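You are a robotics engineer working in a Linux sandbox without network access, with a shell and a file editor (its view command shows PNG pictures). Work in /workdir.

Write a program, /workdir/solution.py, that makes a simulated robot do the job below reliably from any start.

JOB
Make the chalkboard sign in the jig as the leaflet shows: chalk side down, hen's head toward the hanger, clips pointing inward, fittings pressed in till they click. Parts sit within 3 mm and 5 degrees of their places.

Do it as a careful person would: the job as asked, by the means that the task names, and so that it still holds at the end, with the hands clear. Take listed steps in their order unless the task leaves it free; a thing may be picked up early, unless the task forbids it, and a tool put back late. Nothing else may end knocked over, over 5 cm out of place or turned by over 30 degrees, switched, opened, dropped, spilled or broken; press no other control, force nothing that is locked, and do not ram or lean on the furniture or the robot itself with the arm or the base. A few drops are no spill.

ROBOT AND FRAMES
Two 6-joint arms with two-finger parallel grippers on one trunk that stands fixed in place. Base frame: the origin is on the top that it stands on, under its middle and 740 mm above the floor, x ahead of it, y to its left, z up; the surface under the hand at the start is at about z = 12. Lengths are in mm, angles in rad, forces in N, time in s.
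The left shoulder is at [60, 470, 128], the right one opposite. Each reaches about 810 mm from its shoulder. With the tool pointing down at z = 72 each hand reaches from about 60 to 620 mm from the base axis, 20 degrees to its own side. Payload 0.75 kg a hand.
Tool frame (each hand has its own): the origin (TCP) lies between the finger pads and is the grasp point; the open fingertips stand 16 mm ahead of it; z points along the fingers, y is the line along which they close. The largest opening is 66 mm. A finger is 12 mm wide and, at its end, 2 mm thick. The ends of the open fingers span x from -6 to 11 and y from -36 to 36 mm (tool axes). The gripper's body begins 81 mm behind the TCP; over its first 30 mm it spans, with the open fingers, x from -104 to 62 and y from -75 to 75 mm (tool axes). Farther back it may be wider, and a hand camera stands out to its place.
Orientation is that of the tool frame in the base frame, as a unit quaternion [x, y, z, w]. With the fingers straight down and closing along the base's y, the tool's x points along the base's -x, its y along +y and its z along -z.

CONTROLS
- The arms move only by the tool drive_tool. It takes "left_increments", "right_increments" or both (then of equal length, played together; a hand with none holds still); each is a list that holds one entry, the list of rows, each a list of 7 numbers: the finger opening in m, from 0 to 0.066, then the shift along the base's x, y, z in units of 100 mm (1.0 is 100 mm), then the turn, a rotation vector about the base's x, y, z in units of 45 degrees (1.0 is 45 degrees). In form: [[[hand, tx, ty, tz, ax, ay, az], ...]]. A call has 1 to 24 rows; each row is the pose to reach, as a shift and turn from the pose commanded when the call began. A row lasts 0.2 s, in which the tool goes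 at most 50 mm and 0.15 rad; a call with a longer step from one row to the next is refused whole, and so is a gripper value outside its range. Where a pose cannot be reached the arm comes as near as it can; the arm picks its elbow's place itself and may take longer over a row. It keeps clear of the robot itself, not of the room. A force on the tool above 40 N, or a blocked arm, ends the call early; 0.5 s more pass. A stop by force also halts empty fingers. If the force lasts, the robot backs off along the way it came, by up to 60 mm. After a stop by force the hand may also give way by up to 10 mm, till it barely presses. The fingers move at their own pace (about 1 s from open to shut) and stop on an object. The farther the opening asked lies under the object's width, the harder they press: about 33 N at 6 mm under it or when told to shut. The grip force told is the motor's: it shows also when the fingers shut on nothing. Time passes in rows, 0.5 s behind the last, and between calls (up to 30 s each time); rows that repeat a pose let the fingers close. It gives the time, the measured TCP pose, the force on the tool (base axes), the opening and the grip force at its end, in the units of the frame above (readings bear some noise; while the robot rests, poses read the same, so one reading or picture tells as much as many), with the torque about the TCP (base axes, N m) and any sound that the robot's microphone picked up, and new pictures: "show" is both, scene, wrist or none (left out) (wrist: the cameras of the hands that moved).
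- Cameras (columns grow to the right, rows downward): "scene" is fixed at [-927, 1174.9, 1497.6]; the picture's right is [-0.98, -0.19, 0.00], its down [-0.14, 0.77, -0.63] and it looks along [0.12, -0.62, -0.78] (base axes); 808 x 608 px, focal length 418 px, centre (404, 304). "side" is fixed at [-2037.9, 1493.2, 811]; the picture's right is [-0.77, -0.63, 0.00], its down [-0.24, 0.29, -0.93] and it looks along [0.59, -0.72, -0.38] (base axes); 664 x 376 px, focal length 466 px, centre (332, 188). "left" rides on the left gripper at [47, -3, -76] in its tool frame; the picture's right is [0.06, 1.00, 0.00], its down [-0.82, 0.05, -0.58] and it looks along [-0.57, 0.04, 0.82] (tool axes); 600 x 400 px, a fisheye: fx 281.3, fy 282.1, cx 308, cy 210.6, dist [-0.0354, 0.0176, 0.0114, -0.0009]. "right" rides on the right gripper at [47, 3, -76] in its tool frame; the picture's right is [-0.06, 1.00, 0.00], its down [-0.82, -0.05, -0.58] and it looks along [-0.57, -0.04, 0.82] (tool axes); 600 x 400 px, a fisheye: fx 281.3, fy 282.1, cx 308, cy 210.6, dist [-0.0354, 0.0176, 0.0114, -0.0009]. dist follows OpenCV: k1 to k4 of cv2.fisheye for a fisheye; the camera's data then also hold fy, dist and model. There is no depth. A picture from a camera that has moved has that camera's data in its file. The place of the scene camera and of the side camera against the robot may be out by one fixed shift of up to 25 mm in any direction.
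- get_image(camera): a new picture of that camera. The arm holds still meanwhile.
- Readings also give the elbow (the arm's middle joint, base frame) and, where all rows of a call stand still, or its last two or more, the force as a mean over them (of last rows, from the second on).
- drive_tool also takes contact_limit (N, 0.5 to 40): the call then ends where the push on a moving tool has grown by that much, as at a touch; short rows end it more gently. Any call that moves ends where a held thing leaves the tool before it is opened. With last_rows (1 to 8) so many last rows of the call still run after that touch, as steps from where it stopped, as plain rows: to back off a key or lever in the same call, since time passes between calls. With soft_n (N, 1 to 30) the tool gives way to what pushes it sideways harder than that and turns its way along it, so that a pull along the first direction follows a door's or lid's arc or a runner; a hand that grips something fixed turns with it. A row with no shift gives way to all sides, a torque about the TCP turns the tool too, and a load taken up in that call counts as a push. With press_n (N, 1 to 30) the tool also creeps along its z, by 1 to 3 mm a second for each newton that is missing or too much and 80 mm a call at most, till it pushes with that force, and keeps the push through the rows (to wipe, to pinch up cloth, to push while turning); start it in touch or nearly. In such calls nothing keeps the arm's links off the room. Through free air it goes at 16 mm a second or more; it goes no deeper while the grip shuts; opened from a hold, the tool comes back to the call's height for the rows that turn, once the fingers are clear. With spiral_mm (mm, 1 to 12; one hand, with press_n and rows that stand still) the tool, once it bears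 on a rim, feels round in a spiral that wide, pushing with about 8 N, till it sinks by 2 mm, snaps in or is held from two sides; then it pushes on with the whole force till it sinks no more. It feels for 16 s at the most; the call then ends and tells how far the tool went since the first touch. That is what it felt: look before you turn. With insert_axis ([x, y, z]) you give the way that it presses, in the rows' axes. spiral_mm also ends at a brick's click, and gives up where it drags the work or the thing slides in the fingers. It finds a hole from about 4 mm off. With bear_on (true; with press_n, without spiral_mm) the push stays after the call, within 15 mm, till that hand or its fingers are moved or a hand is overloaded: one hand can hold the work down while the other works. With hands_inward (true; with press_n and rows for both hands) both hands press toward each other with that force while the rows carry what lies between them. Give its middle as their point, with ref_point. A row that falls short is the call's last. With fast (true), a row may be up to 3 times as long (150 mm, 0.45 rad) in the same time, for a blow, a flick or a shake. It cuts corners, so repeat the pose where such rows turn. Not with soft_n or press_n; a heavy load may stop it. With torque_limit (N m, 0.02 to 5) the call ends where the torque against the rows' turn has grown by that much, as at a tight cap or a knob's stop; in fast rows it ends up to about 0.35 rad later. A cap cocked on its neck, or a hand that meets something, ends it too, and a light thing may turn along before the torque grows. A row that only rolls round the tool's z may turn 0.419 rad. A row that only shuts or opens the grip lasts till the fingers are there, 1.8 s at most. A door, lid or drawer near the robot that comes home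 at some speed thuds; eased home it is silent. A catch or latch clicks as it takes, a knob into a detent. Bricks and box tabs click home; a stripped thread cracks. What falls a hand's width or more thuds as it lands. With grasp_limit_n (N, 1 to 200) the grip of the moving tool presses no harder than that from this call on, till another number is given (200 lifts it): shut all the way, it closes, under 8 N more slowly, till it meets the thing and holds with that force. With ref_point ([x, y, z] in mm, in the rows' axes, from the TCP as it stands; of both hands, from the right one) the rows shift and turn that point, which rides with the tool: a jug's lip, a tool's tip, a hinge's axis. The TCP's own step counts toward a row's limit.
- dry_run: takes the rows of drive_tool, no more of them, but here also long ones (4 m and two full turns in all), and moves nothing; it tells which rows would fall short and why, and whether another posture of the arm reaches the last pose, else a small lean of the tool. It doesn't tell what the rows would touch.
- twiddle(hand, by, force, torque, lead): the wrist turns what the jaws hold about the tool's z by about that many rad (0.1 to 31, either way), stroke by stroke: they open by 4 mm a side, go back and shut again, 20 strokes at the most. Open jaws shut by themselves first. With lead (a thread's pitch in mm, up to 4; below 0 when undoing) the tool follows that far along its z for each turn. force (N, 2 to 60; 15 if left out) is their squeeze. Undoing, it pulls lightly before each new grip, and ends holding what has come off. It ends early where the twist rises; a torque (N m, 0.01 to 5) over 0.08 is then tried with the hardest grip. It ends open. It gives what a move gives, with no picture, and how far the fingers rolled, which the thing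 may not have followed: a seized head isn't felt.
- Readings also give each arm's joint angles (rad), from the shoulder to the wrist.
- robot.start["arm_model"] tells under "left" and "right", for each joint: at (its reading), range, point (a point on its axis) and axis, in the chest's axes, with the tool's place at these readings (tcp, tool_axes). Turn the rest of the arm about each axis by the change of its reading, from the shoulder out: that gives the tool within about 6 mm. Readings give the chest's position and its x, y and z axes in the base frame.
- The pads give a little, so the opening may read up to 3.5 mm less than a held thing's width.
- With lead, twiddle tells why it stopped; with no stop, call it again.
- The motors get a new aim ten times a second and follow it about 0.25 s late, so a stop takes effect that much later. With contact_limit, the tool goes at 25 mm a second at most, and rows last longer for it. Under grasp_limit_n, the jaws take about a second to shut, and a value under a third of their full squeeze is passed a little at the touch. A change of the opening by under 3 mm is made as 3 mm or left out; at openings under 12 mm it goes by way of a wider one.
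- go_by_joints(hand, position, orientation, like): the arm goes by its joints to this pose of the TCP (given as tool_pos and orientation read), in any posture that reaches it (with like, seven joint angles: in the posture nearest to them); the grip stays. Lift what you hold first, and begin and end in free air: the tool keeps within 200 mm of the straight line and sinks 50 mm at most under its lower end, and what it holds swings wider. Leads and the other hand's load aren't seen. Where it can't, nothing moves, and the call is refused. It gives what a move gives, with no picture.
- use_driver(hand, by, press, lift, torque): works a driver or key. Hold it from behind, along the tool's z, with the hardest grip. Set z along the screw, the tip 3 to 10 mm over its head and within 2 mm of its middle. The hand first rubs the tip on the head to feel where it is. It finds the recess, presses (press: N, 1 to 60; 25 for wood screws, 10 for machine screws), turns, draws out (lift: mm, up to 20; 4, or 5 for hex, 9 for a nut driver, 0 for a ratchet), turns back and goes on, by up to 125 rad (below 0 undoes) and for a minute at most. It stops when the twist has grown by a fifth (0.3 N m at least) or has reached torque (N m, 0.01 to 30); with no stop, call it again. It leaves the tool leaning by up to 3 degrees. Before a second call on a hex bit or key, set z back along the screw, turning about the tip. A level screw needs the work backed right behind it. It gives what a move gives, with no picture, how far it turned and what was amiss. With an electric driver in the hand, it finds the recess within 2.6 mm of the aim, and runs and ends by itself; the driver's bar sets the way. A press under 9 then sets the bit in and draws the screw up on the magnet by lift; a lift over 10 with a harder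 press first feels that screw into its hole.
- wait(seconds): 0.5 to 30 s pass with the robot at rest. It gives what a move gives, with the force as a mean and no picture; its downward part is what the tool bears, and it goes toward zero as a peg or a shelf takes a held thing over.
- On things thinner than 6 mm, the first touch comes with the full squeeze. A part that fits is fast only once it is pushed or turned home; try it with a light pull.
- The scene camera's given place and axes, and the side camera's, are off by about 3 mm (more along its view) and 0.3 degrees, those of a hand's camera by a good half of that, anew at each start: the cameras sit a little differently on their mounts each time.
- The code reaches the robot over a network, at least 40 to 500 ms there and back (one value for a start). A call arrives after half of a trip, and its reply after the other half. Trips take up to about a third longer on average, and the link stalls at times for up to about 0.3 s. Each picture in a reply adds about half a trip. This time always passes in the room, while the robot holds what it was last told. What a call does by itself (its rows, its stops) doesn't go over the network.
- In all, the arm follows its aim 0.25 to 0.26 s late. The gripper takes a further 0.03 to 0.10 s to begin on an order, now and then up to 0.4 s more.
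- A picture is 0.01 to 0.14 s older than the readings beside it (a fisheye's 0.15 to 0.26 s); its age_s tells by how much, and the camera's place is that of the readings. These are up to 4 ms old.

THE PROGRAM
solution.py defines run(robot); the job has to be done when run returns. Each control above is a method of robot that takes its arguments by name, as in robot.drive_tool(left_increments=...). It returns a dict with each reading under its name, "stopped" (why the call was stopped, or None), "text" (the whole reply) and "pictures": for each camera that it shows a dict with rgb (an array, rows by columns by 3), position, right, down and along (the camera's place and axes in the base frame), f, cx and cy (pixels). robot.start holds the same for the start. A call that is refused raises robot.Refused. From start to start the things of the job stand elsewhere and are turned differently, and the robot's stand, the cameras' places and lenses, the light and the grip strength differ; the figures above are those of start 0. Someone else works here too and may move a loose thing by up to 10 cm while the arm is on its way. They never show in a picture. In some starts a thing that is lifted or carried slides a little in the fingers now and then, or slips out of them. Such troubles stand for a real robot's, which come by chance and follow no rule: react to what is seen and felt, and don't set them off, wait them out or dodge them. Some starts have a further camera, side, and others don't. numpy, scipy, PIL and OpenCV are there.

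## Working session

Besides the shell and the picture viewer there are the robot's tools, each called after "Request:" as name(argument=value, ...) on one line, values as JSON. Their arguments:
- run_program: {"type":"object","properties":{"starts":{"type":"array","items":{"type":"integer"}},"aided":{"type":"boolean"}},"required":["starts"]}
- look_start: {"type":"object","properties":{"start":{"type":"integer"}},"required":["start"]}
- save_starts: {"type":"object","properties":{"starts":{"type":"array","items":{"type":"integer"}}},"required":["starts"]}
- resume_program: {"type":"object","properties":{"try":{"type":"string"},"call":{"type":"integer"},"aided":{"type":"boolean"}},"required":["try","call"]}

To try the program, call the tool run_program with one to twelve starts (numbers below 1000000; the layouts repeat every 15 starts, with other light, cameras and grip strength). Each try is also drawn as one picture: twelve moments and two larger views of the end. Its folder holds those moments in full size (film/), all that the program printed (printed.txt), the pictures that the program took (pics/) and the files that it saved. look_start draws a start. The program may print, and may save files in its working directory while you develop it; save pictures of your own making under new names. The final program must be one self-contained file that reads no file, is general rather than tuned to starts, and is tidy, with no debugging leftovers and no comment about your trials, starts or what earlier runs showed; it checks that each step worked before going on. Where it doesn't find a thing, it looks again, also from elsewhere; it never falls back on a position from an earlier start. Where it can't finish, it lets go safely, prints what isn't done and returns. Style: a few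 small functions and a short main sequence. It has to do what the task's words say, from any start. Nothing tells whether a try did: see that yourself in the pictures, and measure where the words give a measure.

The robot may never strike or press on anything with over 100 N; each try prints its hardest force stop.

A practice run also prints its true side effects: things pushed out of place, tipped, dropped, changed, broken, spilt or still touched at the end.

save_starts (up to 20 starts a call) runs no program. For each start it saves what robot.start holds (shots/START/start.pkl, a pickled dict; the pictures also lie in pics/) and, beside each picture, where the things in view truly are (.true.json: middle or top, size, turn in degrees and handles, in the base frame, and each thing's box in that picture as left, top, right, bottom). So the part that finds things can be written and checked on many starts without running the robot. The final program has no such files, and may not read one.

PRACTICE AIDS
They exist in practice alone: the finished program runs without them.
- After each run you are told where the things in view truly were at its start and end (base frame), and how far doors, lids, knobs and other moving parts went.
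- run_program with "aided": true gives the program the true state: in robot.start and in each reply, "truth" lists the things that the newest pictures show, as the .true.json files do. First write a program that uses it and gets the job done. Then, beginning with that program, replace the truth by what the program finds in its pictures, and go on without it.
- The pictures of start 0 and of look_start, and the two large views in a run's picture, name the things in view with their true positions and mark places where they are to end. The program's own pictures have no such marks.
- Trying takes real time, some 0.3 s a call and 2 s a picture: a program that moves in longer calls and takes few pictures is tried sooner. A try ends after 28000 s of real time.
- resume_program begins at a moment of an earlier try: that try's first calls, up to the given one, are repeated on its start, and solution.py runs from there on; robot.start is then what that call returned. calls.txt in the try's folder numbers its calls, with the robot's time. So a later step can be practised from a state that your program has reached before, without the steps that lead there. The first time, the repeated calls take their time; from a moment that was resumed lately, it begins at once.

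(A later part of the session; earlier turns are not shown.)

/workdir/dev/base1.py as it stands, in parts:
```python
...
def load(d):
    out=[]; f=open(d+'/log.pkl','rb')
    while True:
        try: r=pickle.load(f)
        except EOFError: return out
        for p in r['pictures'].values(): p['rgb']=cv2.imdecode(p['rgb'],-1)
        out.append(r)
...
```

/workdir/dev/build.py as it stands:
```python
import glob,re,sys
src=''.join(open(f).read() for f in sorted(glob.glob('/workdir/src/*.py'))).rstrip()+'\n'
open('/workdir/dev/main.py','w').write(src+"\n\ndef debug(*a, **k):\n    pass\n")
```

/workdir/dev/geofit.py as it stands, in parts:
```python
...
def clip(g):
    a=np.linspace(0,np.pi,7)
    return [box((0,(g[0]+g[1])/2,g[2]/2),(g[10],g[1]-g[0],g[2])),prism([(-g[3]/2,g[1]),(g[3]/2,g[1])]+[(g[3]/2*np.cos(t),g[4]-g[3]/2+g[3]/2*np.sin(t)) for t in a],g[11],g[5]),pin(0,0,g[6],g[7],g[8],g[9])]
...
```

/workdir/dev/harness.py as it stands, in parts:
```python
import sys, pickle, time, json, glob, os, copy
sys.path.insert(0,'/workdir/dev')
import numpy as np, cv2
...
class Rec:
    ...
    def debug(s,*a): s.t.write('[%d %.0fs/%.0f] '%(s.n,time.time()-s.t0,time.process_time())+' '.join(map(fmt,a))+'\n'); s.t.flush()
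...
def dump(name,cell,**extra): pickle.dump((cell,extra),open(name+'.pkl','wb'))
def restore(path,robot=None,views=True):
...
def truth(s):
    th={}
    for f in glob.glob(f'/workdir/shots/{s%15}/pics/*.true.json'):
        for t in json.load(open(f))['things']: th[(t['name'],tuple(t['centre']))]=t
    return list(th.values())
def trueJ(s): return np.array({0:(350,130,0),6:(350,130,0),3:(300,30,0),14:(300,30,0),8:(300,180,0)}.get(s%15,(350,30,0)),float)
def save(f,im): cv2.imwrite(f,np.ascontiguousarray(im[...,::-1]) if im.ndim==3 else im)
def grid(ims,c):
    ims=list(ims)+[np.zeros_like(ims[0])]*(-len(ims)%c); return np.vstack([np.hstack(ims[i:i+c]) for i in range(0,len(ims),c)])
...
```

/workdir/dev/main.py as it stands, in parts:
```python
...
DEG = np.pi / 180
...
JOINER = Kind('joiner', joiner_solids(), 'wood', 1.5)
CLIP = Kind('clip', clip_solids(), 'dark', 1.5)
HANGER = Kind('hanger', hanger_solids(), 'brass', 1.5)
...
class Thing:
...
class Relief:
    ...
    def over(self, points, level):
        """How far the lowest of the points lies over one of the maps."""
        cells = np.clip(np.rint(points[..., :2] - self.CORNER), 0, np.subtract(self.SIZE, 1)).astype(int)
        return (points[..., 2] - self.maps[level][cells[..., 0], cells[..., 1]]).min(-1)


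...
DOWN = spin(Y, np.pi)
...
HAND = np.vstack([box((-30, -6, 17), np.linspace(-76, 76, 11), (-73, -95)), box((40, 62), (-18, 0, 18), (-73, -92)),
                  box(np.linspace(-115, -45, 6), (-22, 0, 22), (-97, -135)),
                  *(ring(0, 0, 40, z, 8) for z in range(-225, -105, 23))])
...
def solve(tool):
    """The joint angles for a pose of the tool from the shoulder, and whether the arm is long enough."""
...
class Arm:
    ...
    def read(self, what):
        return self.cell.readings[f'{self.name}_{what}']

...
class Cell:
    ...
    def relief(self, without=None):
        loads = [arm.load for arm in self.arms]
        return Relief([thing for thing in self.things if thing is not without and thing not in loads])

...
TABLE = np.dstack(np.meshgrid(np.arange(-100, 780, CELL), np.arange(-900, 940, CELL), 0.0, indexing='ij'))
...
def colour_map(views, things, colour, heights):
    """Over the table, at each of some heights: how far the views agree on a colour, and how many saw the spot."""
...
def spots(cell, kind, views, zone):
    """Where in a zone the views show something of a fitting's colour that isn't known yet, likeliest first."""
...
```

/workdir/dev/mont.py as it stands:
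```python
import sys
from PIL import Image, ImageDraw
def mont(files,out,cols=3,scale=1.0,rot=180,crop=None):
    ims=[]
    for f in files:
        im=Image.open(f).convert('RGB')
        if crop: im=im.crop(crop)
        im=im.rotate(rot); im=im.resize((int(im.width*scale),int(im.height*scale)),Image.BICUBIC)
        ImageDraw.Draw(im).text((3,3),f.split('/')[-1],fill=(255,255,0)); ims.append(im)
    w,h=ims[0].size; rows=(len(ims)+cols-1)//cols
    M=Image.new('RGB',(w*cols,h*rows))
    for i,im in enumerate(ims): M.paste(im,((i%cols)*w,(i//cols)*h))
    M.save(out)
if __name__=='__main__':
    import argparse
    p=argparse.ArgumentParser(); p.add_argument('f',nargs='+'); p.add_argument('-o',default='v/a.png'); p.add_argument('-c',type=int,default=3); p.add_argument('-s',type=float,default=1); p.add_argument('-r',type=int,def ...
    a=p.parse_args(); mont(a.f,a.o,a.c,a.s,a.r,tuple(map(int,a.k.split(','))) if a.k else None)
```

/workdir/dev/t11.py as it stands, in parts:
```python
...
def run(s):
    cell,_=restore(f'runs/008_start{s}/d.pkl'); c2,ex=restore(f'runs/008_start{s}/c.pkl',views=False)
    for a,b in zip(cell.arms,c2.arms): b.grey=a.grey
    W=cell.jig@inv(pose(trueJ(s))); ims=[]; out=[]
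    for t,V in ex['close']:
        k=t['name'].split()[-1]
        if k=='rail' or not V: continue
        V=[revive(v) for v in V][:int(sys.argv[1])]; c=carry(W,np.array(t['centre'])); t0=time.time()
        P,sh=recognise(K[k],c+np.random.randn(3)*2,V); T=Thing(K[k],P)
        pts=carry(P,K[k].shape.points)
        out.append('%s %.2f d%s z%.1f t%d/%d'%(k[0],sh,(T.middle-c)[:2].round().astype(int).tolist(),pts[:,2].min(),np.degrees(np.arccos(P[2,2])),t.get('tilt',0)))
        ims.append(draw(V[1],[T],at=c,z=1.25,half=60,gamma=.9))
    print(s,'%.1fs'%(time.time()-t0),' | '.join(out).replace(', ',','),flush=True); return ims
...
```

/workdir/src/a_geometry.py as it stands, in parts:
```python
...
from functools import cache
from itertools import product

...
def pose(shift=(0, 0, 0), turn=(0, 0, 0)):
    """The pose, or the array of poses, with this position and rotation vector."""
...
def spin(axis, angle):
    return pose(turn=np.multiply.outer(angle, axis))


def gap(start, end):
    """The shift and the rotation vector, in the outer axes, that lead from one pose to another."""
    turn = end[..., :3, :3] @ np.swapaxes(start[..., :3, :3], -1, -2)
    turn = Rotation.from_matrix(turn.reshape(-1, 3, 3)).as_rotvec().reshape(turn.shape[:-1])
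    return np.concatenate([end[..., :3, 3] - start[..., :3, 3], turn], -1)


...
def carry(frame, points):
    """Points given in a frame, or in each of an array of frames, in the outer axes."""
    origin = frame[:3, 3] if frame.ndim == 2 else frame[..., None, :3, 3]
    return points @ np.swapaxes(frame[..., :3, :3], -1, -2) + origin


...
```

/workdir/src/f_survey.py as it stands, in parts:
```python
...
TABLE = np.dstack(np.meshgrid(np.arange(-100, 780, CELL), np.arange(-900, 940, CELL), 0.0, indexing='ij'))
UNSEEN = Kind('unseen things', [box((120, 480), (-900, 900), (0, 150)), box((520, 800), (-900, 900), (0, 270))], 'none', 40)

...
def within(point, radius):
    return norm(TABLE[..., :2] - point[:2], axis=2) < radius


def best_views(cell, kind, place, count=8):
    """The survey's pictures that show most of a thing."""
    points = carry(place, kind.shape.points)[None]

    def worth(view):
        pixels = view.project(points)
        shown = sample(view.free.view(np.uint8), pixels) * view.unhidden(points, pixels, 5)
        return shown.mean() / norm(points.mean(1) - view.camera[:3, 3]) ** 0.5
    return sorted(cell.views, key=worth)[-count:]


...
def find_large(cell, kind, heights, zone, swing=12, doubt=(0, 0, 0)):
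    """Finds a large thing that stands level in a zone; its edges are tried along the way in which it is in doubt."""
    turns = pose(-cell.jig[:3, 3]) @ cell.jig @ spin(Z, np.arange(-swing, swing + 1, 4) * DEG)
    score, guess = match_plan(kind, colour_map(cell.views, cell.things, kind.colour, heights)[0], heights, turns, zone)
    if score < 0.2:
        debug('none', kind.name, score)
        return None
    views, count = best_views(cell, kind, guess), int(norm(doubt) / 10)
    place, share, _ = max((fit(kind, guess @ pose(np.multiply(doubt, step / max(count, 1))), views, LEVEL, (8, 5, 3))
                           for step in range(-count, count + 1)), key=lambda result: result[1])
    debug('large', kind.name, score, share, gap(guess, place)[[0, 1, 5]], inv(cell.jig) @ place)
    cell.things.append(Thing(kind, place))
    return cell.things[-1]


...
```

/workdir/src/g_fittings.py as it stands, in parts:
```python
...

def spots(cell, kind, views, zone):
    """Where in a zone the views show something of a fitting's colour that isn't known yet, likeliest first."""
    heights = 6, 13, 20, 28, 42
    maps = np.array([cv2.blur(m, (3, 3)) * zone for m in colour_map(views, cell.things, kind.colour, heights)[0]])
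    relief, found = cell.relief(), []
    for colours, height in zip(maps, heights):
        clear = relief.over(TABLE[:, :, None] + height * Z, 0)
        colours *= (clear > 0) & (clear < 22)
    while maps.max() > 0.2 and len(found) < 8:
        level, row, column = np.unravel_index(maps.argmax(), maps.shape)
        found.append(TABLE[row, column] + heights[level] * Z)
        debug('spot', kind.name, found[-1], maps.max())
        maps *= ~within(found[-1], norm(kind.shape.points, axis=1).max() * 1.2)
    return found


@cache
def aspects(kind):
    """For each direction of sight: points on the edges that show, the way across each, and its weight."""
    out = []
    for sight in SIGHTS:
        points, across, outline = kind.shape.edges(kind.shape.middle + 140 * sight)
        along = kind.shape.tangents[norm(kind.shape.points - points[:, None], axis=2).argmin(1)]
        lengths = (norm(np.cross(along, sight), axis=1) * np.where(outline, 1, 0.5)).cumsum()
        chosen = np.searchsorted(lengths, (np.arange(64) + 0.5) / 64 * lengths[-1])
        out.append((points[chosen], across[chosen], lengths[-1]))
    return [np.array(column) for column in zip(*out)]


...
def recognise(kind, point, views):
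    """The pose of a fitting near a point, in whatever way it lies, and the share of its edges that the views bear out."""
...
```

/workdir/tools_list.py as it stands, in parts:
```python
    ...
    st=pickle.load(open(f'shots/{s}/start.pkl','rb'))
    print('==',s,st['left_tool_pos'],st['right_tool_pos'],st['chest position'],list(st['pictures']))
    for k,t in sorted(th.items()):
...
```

View /workdir/v/a.png

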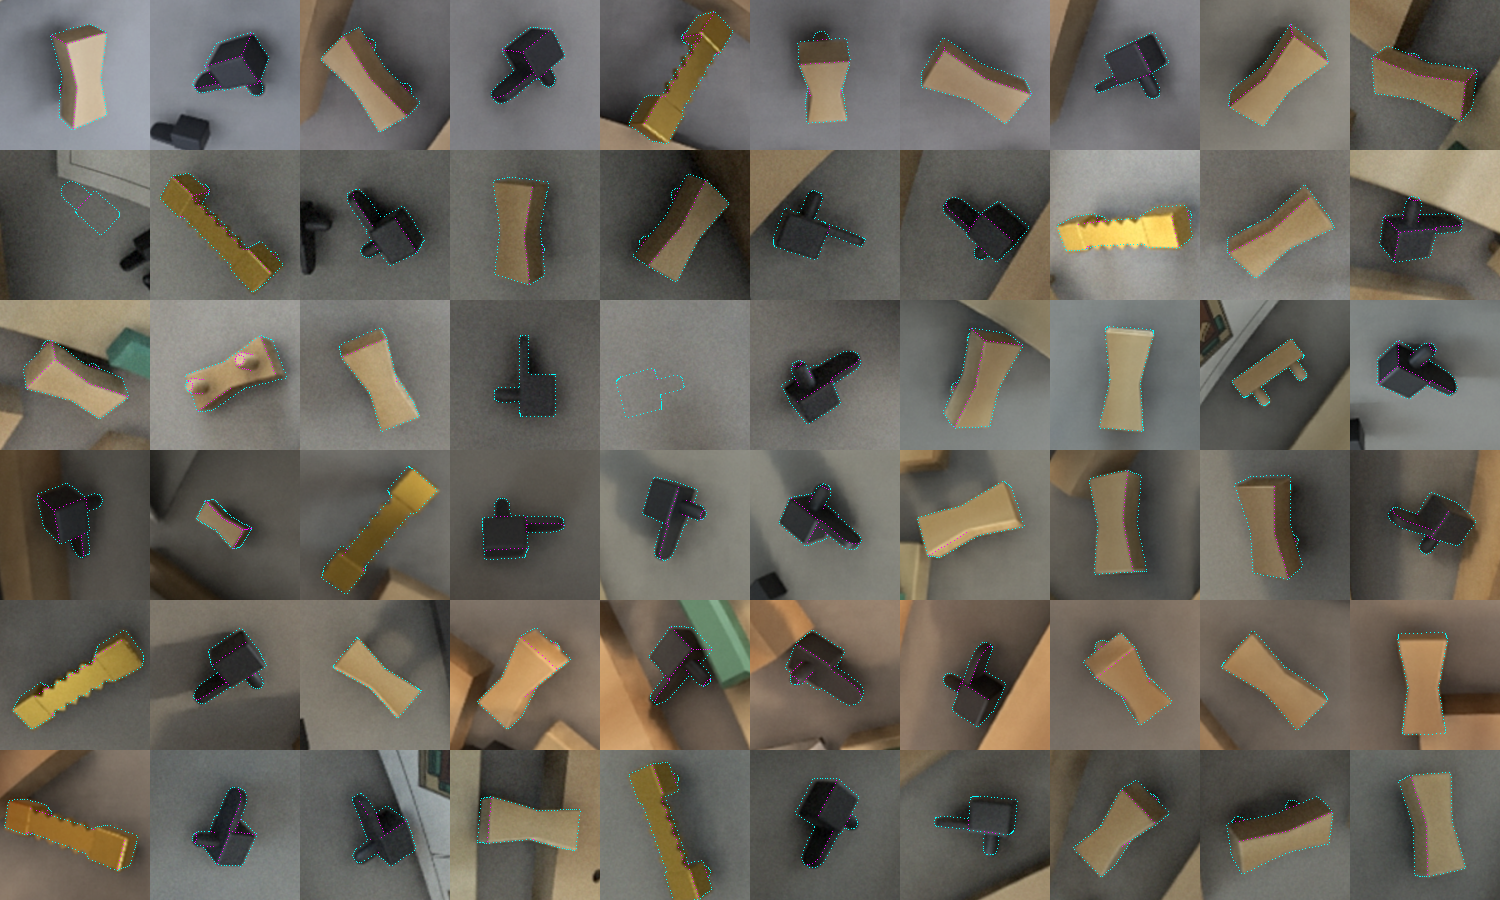

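```bash
cd /workdir && cat > dev/t13.py <<'E'
from harness import *
K=dict(joiner=JOINER,clip=CLIP,hanger=HANGER)
def run(s):
    cell,_=restore(f'runs/008_start{s}/d.pkl'); W=cell.jig@inv(pose(trueJ(s))); out=[]
    for k,kind in K.items():
        L=[]; M.debug=lambda *a:L.append(a[2:]); spots(cell,kind,cell.views,(TABLE[...,0]>-40)&(abs(TABLE[...,1]-cell.jig[1,3]+50)<600))
        T=[carry(W,np.array(t['centre'])) for t in truth(s) if t['name'].endswith(k)]; o=[]
        for p,sc in L:
            d=[norm((p-c)[:2]) for c in T]
            if d and min(d)<28: c=T.pop(int(np.argmin(d))); o.append('%.1f/%d,%d'%(sc,min(d),p[2]-c[2]))
            else: o.append('F%.1f%s'%(sc,carry(inv(W),p).astype(int).tolist()))
        out.append(k[0]+': '+' '.join(o)+''.join(' MISS%s'%carry(inv(W),c)[:2].astype(int).tolist() for c in T))
    print(s,' | '.join(out).replace(', ',','),flush=True)
    n=colour_map(cell.views,cell.things,'green',[8])[1][0]
    return np.uint8(np.clip(n*50,0,255))[::-1,::-1][:,60:420]
from multiprocessing import Pool
save('v/a.png',grid(Pool(2).map(run,(1,2,3,4,5,6,7,8,9,11,12,14),1),4))
E
rm -f v/a.png; time python3 dev/t13.py
```

```text
2 j: 1.0/11,4 1.0/11,9 1.0/11,2 1.0/1,9 F1.0[402,-127,13] F0.8[135,1,20] F0.8[193,-298,13] F0.7[321,-395,28] | c: 1.0/7,-1 1.0/5,-10 1.0/11,-1 0.9/5,-1 F0.9[724,214,6] F0.8[-30,398,20] F0.8[728,250,6] F0.8[731,-101,6] | h: 0.9/19,-5 F0.9[498,-135,6]
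1 j: 1.0/13,2 1.0/10,2 1.0/12,2 0.9/2,2 F0.9[441,-234,13] F0.7[167,-16,13] F0.7[415,-442,20] | c: 1.0/9,0 1.0/6,0 1.0/11,0 F0.9[744,182,6] F0.9[772,166,6] F0.8[732,222,13] 0.8/13,0 F0.8[-39,-395,20] | h: 1.0/19,7 F0.9[440,-306,13]
3 j: 1.0/7,5 1.0/11,9 0.9/15,2 0.9/10,2 F0.9[90,-283,13] F0.6[454,-326,20] F0.6[133,-3,13] | c: 0.9/11,6 0.9/1,0 F0.9[454,-302,6] 0.9/11,0 F0.8[680,170,13] F0.8[676,118,6] F0.8[693,78,6] 0.8/0,0 | h: 0.9/18,2 F0.9[78,-219,13]
4 j: 1.0/11,2 1.0/9,-5 1.0/12,2 1.0/7,2 F0.9[423,-139,13] F0.8[75,-82,13] F0.4[64,-222,6] F0.4[379,-111,28] | c: 1.0/10,-1 1.0/8,-1 0.9/3,-1 F0.9[-41,416,28] 0.9/11,-1 F0.8[728,239,6] F0.8[-42,448,28] F0.8[745,103,6] | h: 0.8/16,2 F0.7[126,1,13]
5 j: 1.0/10,-3 1.0/6,2 1.0/6,2 0.9/5,9 F0.6[502,-11,13] F0.4[555,-263,6] F0.3[226,63,13] F0.2[390,-119,6] | c: 1.0/1,-1 1.0/5,-1 1.0/6,5 F0.9[126,-96,6] F0.8[-33,447,28] F0.8[714,-151,20] F0.8[734,200,13] F0.8[730,-103,6] | h: 0.7/21,2 F0.7[227,-432,13]
6 j: 1.0/4,2 1.0/8,2 1.0/13,2 1.0/1,6 F0.9[438,-134,13] F0.9[340,-299,28] F0.5[402,281,6] F0.4[471,193,6] | c: 1.0/7,0 1.0/10,0 0.9/8,6 0.9/10,0 F0.9[741,32,6] F0.9[722,340,6] F0.9[-42,384,20] F0.9[713,368,13] | h: 0.9/20,2 F0.8[603,-208,13]
7 j: 1.0/11,4 1.0/7,-5 1.0/12,9 0.9/4,9 F0.9[44,-239,13] F0.5[212,-439,6] F0.3[204,-387,20] F0.2[568,-252,6] | c: 1.0/7,-1 1.0/7,-1 F0.9[532,-452,6] 0.9/12,6 F0.8[725,210,20] F0.8[733,238,13] F0.8[729,178,20] F0.8[-35,-399,20] | h: 0.9/19,2 F0.8[412,-188,20]
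8 j: 1.0/9,2 1.0/4,2 1.0/9,2 0.9/5,9 F0.9[50,-350,6] F0.4[401,-36,20] F0.3[40,-98,13] | c: 1.0/9,0 1.0/10,0 1.0/7,0 F0.9[439,254,6] F0.9[-35,414,28] 0.9/5,0 F0.9[689,-30,6] F0.9[430,226,13] | h: 0.9/18,2 F0.8[519,-233,13]
9 j: 1.0/1,2 1.0/3,7 1.0/12,9 0.9/5,9 F0.8[121,-296,6] F0.5[194,-424,6] F0.4[232,-120,6] F0.4[385,-395,28] | c: F1.0[36,-105,6] 1.0/6,-6 0.9/4,6 F0.9[483,64,6] 0.9/8,6 F0.9[740,-50,6] F0.9[723,253,6] F0.9[712,-62,20] | h: 0.9/18,9 F0.8[282,-476,13]
11 j: 1.0/6,1 1.0/11,1 1.0/7,1 1.0/10,-5 F0.6[457,-382,41] F0.6[300,-425,12] F0.5[201,-9,12] F0.2[500,-458,5] | c: 1.0/7,-1 1.0/3,5 1.0/5,-1 0.9/3,-1 F0.9[710,93,12] F0.9[-32,419,27] F0.9[741,-230,5] F0.8[142,158,5] | h: 1.0/23,2 F0.9[377,-305,19]
12 j: 1.0/1,2 1.0/6,-2 1.0/7,2 1.0/9,2 F0.7[343,-163,28] F0.7[270,-463,6] F0.6[343,-107,28] F0.5[406,-519,6] | c: 1.0/4,-1 1.0/9,-1 0.9/12,-1 0.9/9,-1 F0.9[727,-104,20] F0.8[751,-84,6] F0.8[755,-40,6] F0.8[771,-12,6] | h: 0.9/18,2 F0.9[63,-206,13]
14 j: 1.0/10,9 1.0/14,4 1.0/12,9 0.9/10,2 F0.9[355,-379,13] F0.8[63,-240,20] F0.6[158,43,20] F0.5[591,-271,13] | c: 1.0/11,-1 1.0/4,-1 0.9/11,-1 0.9/2,-1 F0.9[-46,390,20] F0.9[459,-255,6] F0.9[455,-327,13] F0.9[-46,422,28] | h: 0.8/21,2 F0.7[-13,-101,13]
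real	1m4.342s
user	2m2.428s
sys	0m4.285s
```

View /workdir/v/a.png

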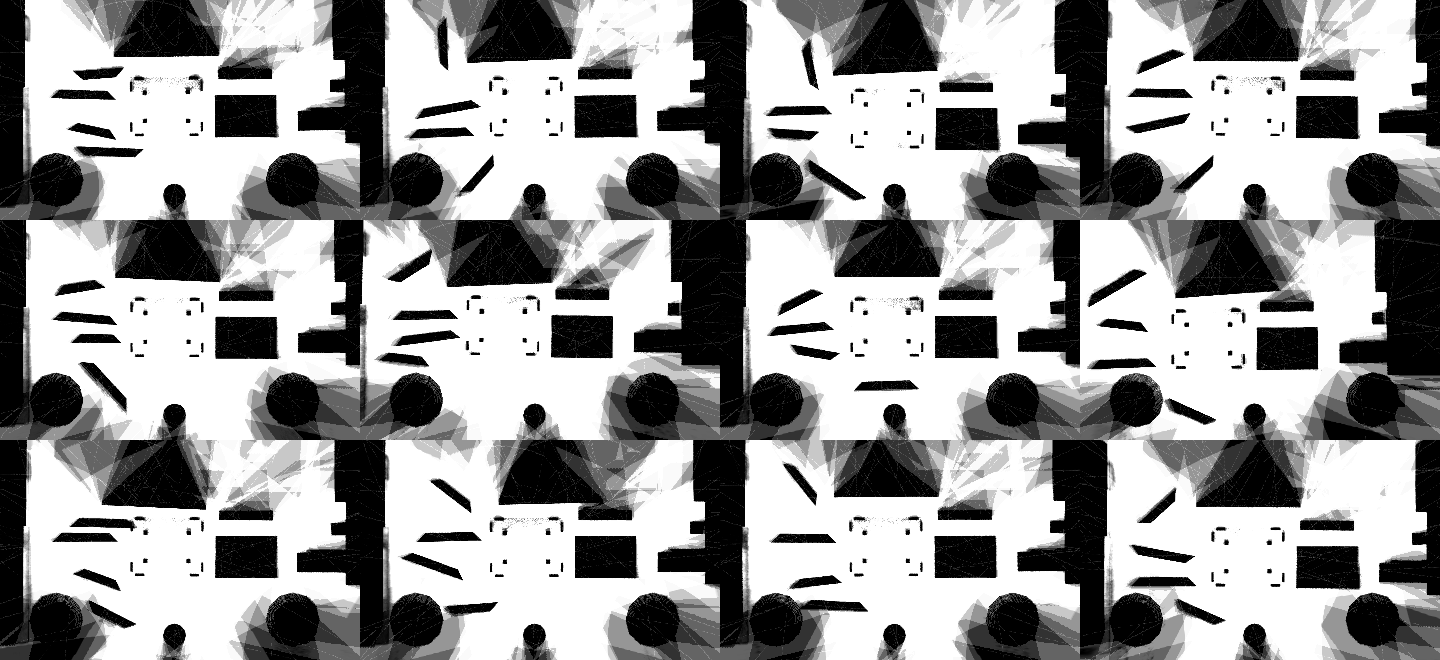

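```bash
cd /workdir && python3 - <<'E'
p='src/g_fittings.py'; s=open(p).read()
b=s.index("def spots"); c=s.index("@cache\ndef aspects")
s=s[:b]+'''def spots(cell, kind, views, zone):
    """Where in a zone the views show something of a fitting's colour that isn't known yet, likeliest first."""
    heights = np.array([7, 15, 23, 31, 41, 49])
    points = TABLE + heights[:, None, None, None] * Z
    clear = cell.relief().over(points[..., None, :], 0)
    maps = np.array([cv2.blur(level, (3, 3)) for level in colour_map(views, cell.things, kind.colour, heights)[0]])
    maps *= zone & (clear > 0) & (clear < 22)
    while maps.max() > 0.15:
        spot = points.reshape(-1, 3)[maps.argmax()]
        for _ in range(4):
            blob = np.maximum(maps - maps.max() / 2, 0) * within(spot, kind.shape.radius + 6)
            spot = np.tensordot(blob, points, 3) / blob.sum()
        maps *= ~within(spot, kind.shape.radius + 4) & (maps < maps.max())
        yield spot


'''+s[c:]
s+='''def find_fittings(cell, kind, count, views, zone):
    """Finds up to so many fittings of a kind that aren't known yet."""
    found = []
    for spot in islice(spots(cell, kind, views, zone), count + 6):
        place, share = recognise(kind, spot, best_views(views, kind, pose(spot), 3))
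        debug('spot', kind.name, spot, place, share)
        if share > 0.25 and all(norm(gap(place, other)[:3]) > 10 for _, other in found):
            found.append((share, place))
        if sum(share > 0.5 for share, _ in found) == count:
            break
    return [Thing(kind, place) for _, place in sorted(found, key=lambda item: -item[0])[:count]]


'''
open(p,'w').write(s)
p='src/a_geometry.py'; s=open(p).read()
s=s.replace("import product","import islice, product").replace("/ 2\n\n    def hit","/ 2\n        self.radius = norm(self.points - self.middle, axis=1).max()\n\n    def hit"); open(p,'w').write(s)
p='src/f_survey.py'; s=open(p).read()
s=s.replace("def best_views(cell, kind","def best_views(views, kind").replace("sorted(cell.views, key=worth)","sorted(views, key=worth)").replace("best_views(cell, kind, guess)","best_views(cell.views, kind, guess)").replace("The survey's pictures that show","The pictures that show")
s=s.replace("UNSEEN =","ON_TABLE = (TABLE[..., 0] > -30) & (TABLE[..., 0] < 700)\nUNSEEN =")
open(p,'w').write(s)
E
python3 dev/build.py; cat > dev/t13.py <<'E'
from harness import *
K=dict(joiner=JOINER,hanger=HANGER,clip=CLIP)
def run(s):
    cell,_=restore(f'runs/008_start{s}/d.pkl'); W=cell.jig@inv(pose(trueJ(s))); out=[]
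    for k,kind in K.items():
        L=[]; M.debug=lambda *a:L.append(a[2:]); cell.things+=find_fittings(cell,kind,1 if k=='hanger' else 4,cell.views,ON_TABLE)
        T=[(carry(W,np.array(t['centre'])),t.get('tilt',0)) for t in truth(s) if t['name'].endswith(k)]; o=[]
        for sp,P,sc in L:
            p=Thing(kind,P).middle; d=[norm((p-c)[:2]) for c,_ in T]
            if d and min(d)<20: c,tl=T.pop(int(np.argmin(d))); o.append('%.2f/%d,%d°'%(sc,min(d),np.degrees(np.arccos(P[2,2]))-tl))
            else: o.append('F%.2f%s'%(sc,carry(inv(W),p)[:2].astype(int).tolist() if sc>.25 else ''))
        out.append(k[0]+': '+' '.join(o)+''.join(' MISS%s'%carry(inv(W),c)[:2].astype(int).tolist() for c,_ in T))
    print(s,' | '.join(out).replace(', ',',').replace('0.','.'),flush=True); dump(f'runs/008_start{s}/e',cell)
from multiprocessing import Pool
Pool(2).map(run,(1,2,3,4,5,6,7,8,9,11,12,14),1)
E
time python3 dev/t13.py
```

```text
2 j: .76/0,1° .71/0,1° .81/0,0° .79/1,3° | h: .57/1,-10° | c: .65/1,-2° .62/1,0° .63/0,0° .67/1,1°
1 j: .74/1,6° .86/0,4° .76/0,1° .76/0,0° | h: .41/9,8° F.60[422,-304] | c: .79/0,0° .77/0,0° .81/0,1° .59/1,2°
4 j: .69/0,-3° .73/0,2° .80/0,1° .77/1,3° | h: .60/1,1° | c: .73/0,-2° .66/0,-2° .57/1,0° F.37[-15,421] .66/0,-3°
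3 j: .73/1,0° .67/0,1° .71/0,2° .74/1,5° | h: .72/0,0° | c: .67/1,2° F.39[449,-316] .71/0,0° .71/0,0° F.25[668,171] .65/0,0°
6 j: .80/0,1° .69/1,2° .65/0,2° .79/0,1° | h: .58/0,1° | c: .72/0,7° .77/0,-2° .67/0,3° .75/0,-2°
5 j: .71/1,-2° .76/0,0° .81/0,0° .62/0,2° | h: .48/0,7° F.43[205,-429] | c: .74/0,-2° .72/1,4° .59/0,3° F.59[124,-92]
7 j: .74/1,-2° .73/0,0° .57/0,6° .80/0,1° | h: .65/1,0° | c: .71/0,-2° .68/0,0° F.79[537,-448] .66/0,1°
8 j: .74/0,3° .73/1,5° .68/2,2° .67/0,3° | h: .69/1,4° | c: .68/1,-1° .69/0,0° .73/0,-1° F.27[429,238] F.26[-10,422] .70/0,-3°
9 j: .76/0,4° .72/1,-1° .71/0,1° .72/0,1° | h: .66/0,8° | c: F.68[32,-110] .55/0,-5° .40/13,-68° F.31[489,47] .59/0,0° F.27[690,260] F.30[493,-315] F.25[498,-252] F.14 F.29[478,4]
11 j: .71/0,2° .76/1,3° .78/0,3° .71/0,-3° | h: .72/1,1° | c: .45/5,86° .79/0,-2° .65/0,-2° F.32[695,96] F.36[-11,432] F.34[220,-27] F.39[134,154] .68/0,-2° F.44[-14,-448] F.42[-13,448]
12 j: .62/0,3° .77/0,0° .73/2,14° .74/0,2° | h: .65/0,3° | c: .61/0,4° .61/1,0° .64/1,2° .69/0,1°
14 j: .67/2,15° .69/0,0° .70/1,4° .68/1,3° | h: .67/1,2° | c: .68/0,0° .52/1,1° .64/1,-3° .32/4,-61° F.04 F.09 F.30[683,-623] F.30[-40,401] F.25 F.11
real	4m8.970s
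user	7m59.624s
sys	0m9.028s
```

```bash
cd /workdir && cat > solution.py <<'E'
import sys; sys.path.insert(0,'/workdir/dev')
from harness import *
def run(robot):
    st=robot.start; T0=pose(st['right_tool_pos'],Rotation.from_quat(st['right_orientation']).as_rotvec()); out=[]
    for name,a,b in(('trunkY',(10,-220),(10,-20)),('trunkX',(240,-20),(40,-20)),('baseY',(100,-170),(100,-390)),('baseX',(380,-470),(150,-470))):
        for z in(22,150):
            for roll in(0,90,180,-60):
                R=spin(Z,roll*DEG)@DOWN
                Ts=np.array([pose((260,-200,200))@spin(Z,roll/2*DEG)@DOWN]+[pose((*p,z))@spin(Z,min(roll,175)*DEG)@DOWN for p in np.linspace(a,b,21)])
                rows=np.c_[np.full(len(Ts),.03),gap(T0,Ts)/np.repeat([100,45*DEG],3)].tolist()
                try: r=robot.dry_run(right_increments=[rows]); out.append((name,z,roll,Ts,{k:v for k,v in r.items() if k!='pictures'}))
                except robot.Refused as e: print(e)
    pickle.dump(out,open('dry.pkl','wb')); print(out[0][4])
E
```

```text
(no output)
```

Request:
run_program(starts=[0])

```text
start 0: the program ran to its end; ended at 12 s after 32 calls; force stops 0; side effects: none; picture: runs/009_start0/film.png
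truly, at the start (base frame, mm): long rail middle [203.0, 437.0, 11.0], turned 91.0 degrees; short rail middle [560.0, 490.0, 11.0], turned -105.0 degrees; long rail middle [345.0, 469.0, 11.0], turned -78.0 degrees; hanger rail middle [465.0, 405.0, 11.0], turned -87.0 degrees; hen chalkboard middle [475.0, -185.0, 78.0], turned -90.0 degrees; bow tie joiner middle [168.0, 118.0, 11.0], turned 172.0 degrees; bow tie joiner middle [201.0, -307.0, 11.0], turned 153.0 degrees; bow tie joiner middle [102.0, -245.0, 11.0], turned 71.0 degrees; bow tie joiner middle [393.0, -370.0, 11.0], turned 75.0 degrees; retaining clip middle [170.0, -176.0, 7.0], turned 88.0 degrees; retaining clip middle [427.0, -246.0, 7.0], turned -25.0 degrees; retaining clip middle [425.0, -169.0, 7.0], turned -53.0 degrees; retaining clip middle [600.0, -115.0, 7.0], turned 79.0 degrees; picture hanger middle [491.0, -48.0, 11.0], turned -172.0 degrees; leaflet middle [634.0, 130.0, 133.0], turned -90.0 degrees; orange pumpkin slat middle [305.0, -413.0, 78.0], turned 0.0 degrees
truly, at the end (base frame, mm): long rail middle [203.0, 437.0, 11.0], turned 91.0 degrees; short rail middle [560.0, 490.0, 11.0], turned -105.0 degrees; long rail middle [345.0, 469.0, 11.0], turned -78.0 degrees; hanger rail middle [465.0, 405.0, 11.0], turned -87.0 degrees; hen chalkboard middle [475.0, -185.0, 78.0], turned -90.0 degrees; bow tie joiner middle [168.0, 118.0, 11.0], turned 172.0 degrees; bow tie joiner middle [201.0, -307.0, 11.0], turned 153.0 degrees; bow tie joiner middle [102.0, -245.0, 11.0], turned 71.0 degrees; bow tie joiner middle [393.0, -370.0, 11.0], turned 75.0 degrees; retaining clip middle [170.0, -176.0, 7.0], turned 88.0 degrees; retaining clip middle [427.0, -246.0, 7.0], turned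 -25.0 degrees; retaining clip middle [425.0, -169.0, 7.0], turned -53.0 degrees; retaining clip middle [600.0, -115.0, 7.0], turned 79.0 degrees; picture hanger middle [491.0, -48.0, 11.0], turned -172.0 degrees; leaflet middle [634.0, 130.0, 133.0], turned -90.0 degrees; orange pumpkin slat middle [305.0, -413.0, 78.0], turned 0.0 degrees
{'stopped': None, 'text': "right hand would fall short: row 15, 16, 17, 18, 19, 20, 21, 22 (row 15: the arm would meet the robot's body; short by 12.0 mm and 0.0 rad; no clear posture reaches the last pose from here)", 'right hand would fall short': "row 15, 16, 17, 18, 19, 20, 21, 22 (row 15: the arm would meet the robot's body; short by 12.0 mm and 0.0 rad; no clear posture reaches the last pose from here)"}
```

```bash
cd /workdir && cat > /tmp/p.py <<'E'
import sys,re; sys.path.insert(0,'/workdir/dev')
from harness import *
for name,z,roll,Ts,r in pickle.load(open('runs/009_start0/dry.pkl','rb')):
    m=re.search(r'\(row (\d+): (.*?); short by ([\d.]+)',r['text'])
    if not m: print(name,z,roll,r['text'][:80]); continue
    T=Ts[int(m[1])-1]; q=solve(inv(pose((60,-470,128)))@T)[0]
    print(name,z,roll,T[:2,3],m[2][-22:],m[3],q)
E
python3 /tmp/p.py; grep -h NOTE runs/008*/dbg.txt | cut -c1-230 | head -20; python3 -c "
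import pickle; s=pickle.load(open('/workdir/shots/0/start.pkl','rb')); print([j['range'] for j in s['arm_model']['right']['joints']] if 'joints' in s['arm_model']['right'] else s['arm_model']['right'])"
```

```text
trunkY 22 0 [ 10. -90.]  meet the robot's body 12.0 [ 1.7   0.28  1.92 -0.    0.94  1.7 ]
trunkY 22 90 [  10. -120.]  meet the robot's body 7.0 [ 1.71  0.21  2.04 -0.    0.9   0.14]
trunkY 22 180 [  10. -100.]  meet the robot's body 4.0 [ 1.71  0.26  1.96  0.    0.92 -1.35]
trunkY 22 -60 [ 10. -70.]  meet the robot's body 8.0 [ 1.7   0.34  1.83 -0.    0.97  2.74]
trunkY 150 0 [ 10. -60.]  meet the robot's body 5.0 [ 1.69  0.2   1.57 -0.    1.37  1.69]
trunkY 150 90 [ 10. -40.]  meet the robot's body 6.0 [ 1.69  0.27  1.47 -0.    1.4   0.12]
trunkY 150 180 [ 10. -50.]  meet the robot's body 4.0 [ 1.69  0.24  1.52  0.    1.38 -1.37]
trunkY 150 -60 [ 10. -20.]  meet the robot's body 4.0 [ 1.68  0.34  1.37 -0.    1.43  2.73]
trunkX 22 0 [ 70. -20.]  meet the robot's body 3.0 [ 1.55  0.47  1.61 -0.    1.06  1.55]
trunkX 22 90 [ 90. -20.]  meet the robot's body 11.0 [ 1.5   0.47  1.61  0.    1.06 -0.07]
trunkX 22 180 [110. -20.]  meet the robot's body 5.0 [ 1.46  0.48  1.6   0.    1.06 -1.59]
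trunkX 22 -60 [ 90. -20.]  meet the robot's body 4.0 [ 1.5   0.47  1.61 -0.    1.06  2.55]
trunkX 150 0 every row is in reach
trunkX 150 90 [ 40. -20.]  meet the robot's body 8.0 [ 1.62  0.33  1.38 -0.    1.43  0.04]
trunkX 150 180 [ 60. -20.]  meet the robot's body 13.0 [ 1.57  0.33  1.39  0.    1.43 -1.48]
trunkX 150 -60 every row is in reach
baseY 22 0 [ 100. -313.]  meet the robot's body 10.0 [ 1.32 -0.38  2.71 -0.    0.81  1.32]
baseY 22 90 [ 100. -335.]  meet the robot's body 6.0 [ 1.28 -0.47  2.77  0.    0.84 -0.29]
baseY 22 180 [ 100. -313.]  meet the robot's body 5.0 [ 1.32 -0.38  2.71  0.    0.81 -1.73]
baseY 22 -60 [ 100. -313.]  meet the robot's body 5.0 [ 1.32 -0.38  2.71 -0.    0.81  2.37]
baseY 150 0 every row is in reach
baseY 150 90 every row is in reach
baseY 150 180 every row is in reach
baseY 150 -60 every row is in reach
baseX 22 0 [ 184.5 -470. ]  meet the robot's body 14.0 [ 0.   -0.55  2.82  0.    0.87  0.  ]
baseX 22 90 [ 219. -470.]  meet the robot's body 11.0 [-0.   -0.39  2.72  0.    0.81 -1.57]
baseX 22 180 [ 196. -470.]  meet the robot's body 4.0 [-0.   -0.49  2.79  0.    0.85 -3.05]
baseX 22 -60 [ 230.5 -470. ]  meet the robot's body 6.0 [ 0.   -0.34  2.68 -0.    0.8   1.05]
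baseX 150 0 every row is in reach
baseX 150 90 every row is in reach
baseX 150 180 every row is in reach
baseX 150 -60 every row is in reach
[138 981s/58] NOTE right hand out of reach, approached as far as the arm can: row 3 (row 3: the arm would meet the robot's body; short by 4.0 mm and 0.105 rad)
[140 985s/58] NOTE right hand out of reach, approached as far as the arm can: row 1 (row 1: the arm would meet the robot's body; short by 1.0 mm and 0.087 rad)
[138 979s/58] NOTE right hand out of reach, approached as far as the arm can: row 15 (row 15: the arm would meet the robot's body; short by 3.0 mm and 0.0 rad)
[140 985s/58] NOTE right hand out of reach, approached as far as the arm can: row 4 (row 4: the arm would meet the robot's body; short by 8.0 mm and 0.122 rad)
[142 989s/58] NOTE right hand out of reach, approached as far as the arm can: row 1 (row 1: the arm would meet the robot's body; short by 6.0 mm and 0.087 rad)
{'at': [1.08472, 0.49882, 0.0, 0.82257, 0.00105, 1.83713, 1.08106], 'range': [[-3.05433, 3.05433], [-1.81514, 1.22173], [0.0, 0.0], [0.03491, 3.10669], [-3.05433, 3.05433], [-1.8326, 2.19911], [-3.05433, 3.05433]], 'point': [[60.0, -470.0, -48.0], [60.0, -470.0, 0.0], [60.0, -470.0, 0.0], [151.5, -296.9, 235.0], [242.0, -125.5, 284.3], [287.3, -39.8, 309.0], [286.4, -41.3, 204.3]], 'axis': [[0.0, 0.0, 1.0], [-0.8842, 0.4672, 0.0], [0.0, 0.0, 0.0], [-0.8842, 0.4672, 0.0], [0.4527, 0.8569, 0.2467], [-0.8843, 0.4669, 0.0011], [-0.0089, -0.0146, -0.9999]], 'slides': [False, False, False, False, False, False, False], 'tcp': [285.6, -42.7, 109.3], 'tool_axes': [[-1.0, -0.0032, 0.0081], [-0.0033, 0.9999, -0.0145], [-0.0081, -0.0146, -0.9999]]}
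```

```bash
cd /workdir && cat > /tmp/p.py <<'E'
import sys,re; sys.path.insert(0,'/workdir/dev')
from harness import *
for f in glob.glob('runs/008*/log.pkl'):
    h=open(f,'rb')
    while 1:
        try: r=pickle.load(h)
        except Exception: break
        if 'out of reach' in r['text']:
            T=pose(r['right_tool_pos'],Rotation.from_quat(r['right_orientation']).as_rotvec()); q=solve(inv(pose((60,-470,128)))@T)[0]
            P=carry(T,HAND); d=norm(P[:,:2]-(60,-470),axis=1); i=d.argmin()
            print(f[5:16],r['n'],T[:3,3],T[:3,2],q,d[i].round(),P[i,2].round(),HAND[i])
E
python3 /tmp/p.py; rm -f v/a.png; python3 dev/mont.py shots/{0,1,2,3,4,5}/pics/000_scene.png -k 120,100,360,400 -s 2 -r 0 -c 3
```

```text
008_start8/ 138 [  50.7 -313.6   71.8] [ 0.26 -0.19 -0.95] [ 1.87 -0.34  2.51 -0.2   1.25 -1.22] 98.0 161.0 [ 17.  76. -73.]
008_start8/ 140 [  59.6 -323.5   95.2] [ 0.15 -0.29 -0.94] [ 1.72 -0.38  2.45 -0.11  1.39 -1.28] 94.0 188.0 [ 17.  76. -73.]
008_start8/ 142 [  59.6 -323.6   95.2] [ 0.15 -0.29 -0.94] [ 1.72 -0.38  2.45 -0.11  1.39 -1.27] 94.0 188.0 [ 17.  76. -73.]
008_start3/ 138 [ 144.4 -338.2   56.2] [-0.16 -0.27 -0.95] [ 1.01 -0.25  2.49 -0.01  1.21 -1.47] 106.0 150.0 [ 17.  76. -73.]
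008_start3/ 140 [ 143.8 -339.3   55.9] [-0.16 -0.28 -0.95] [ 1.02 -0.25  2.49 -0.01  1.22 -1.44] 105.0 150.0 [ 17.  76. -73.]
```

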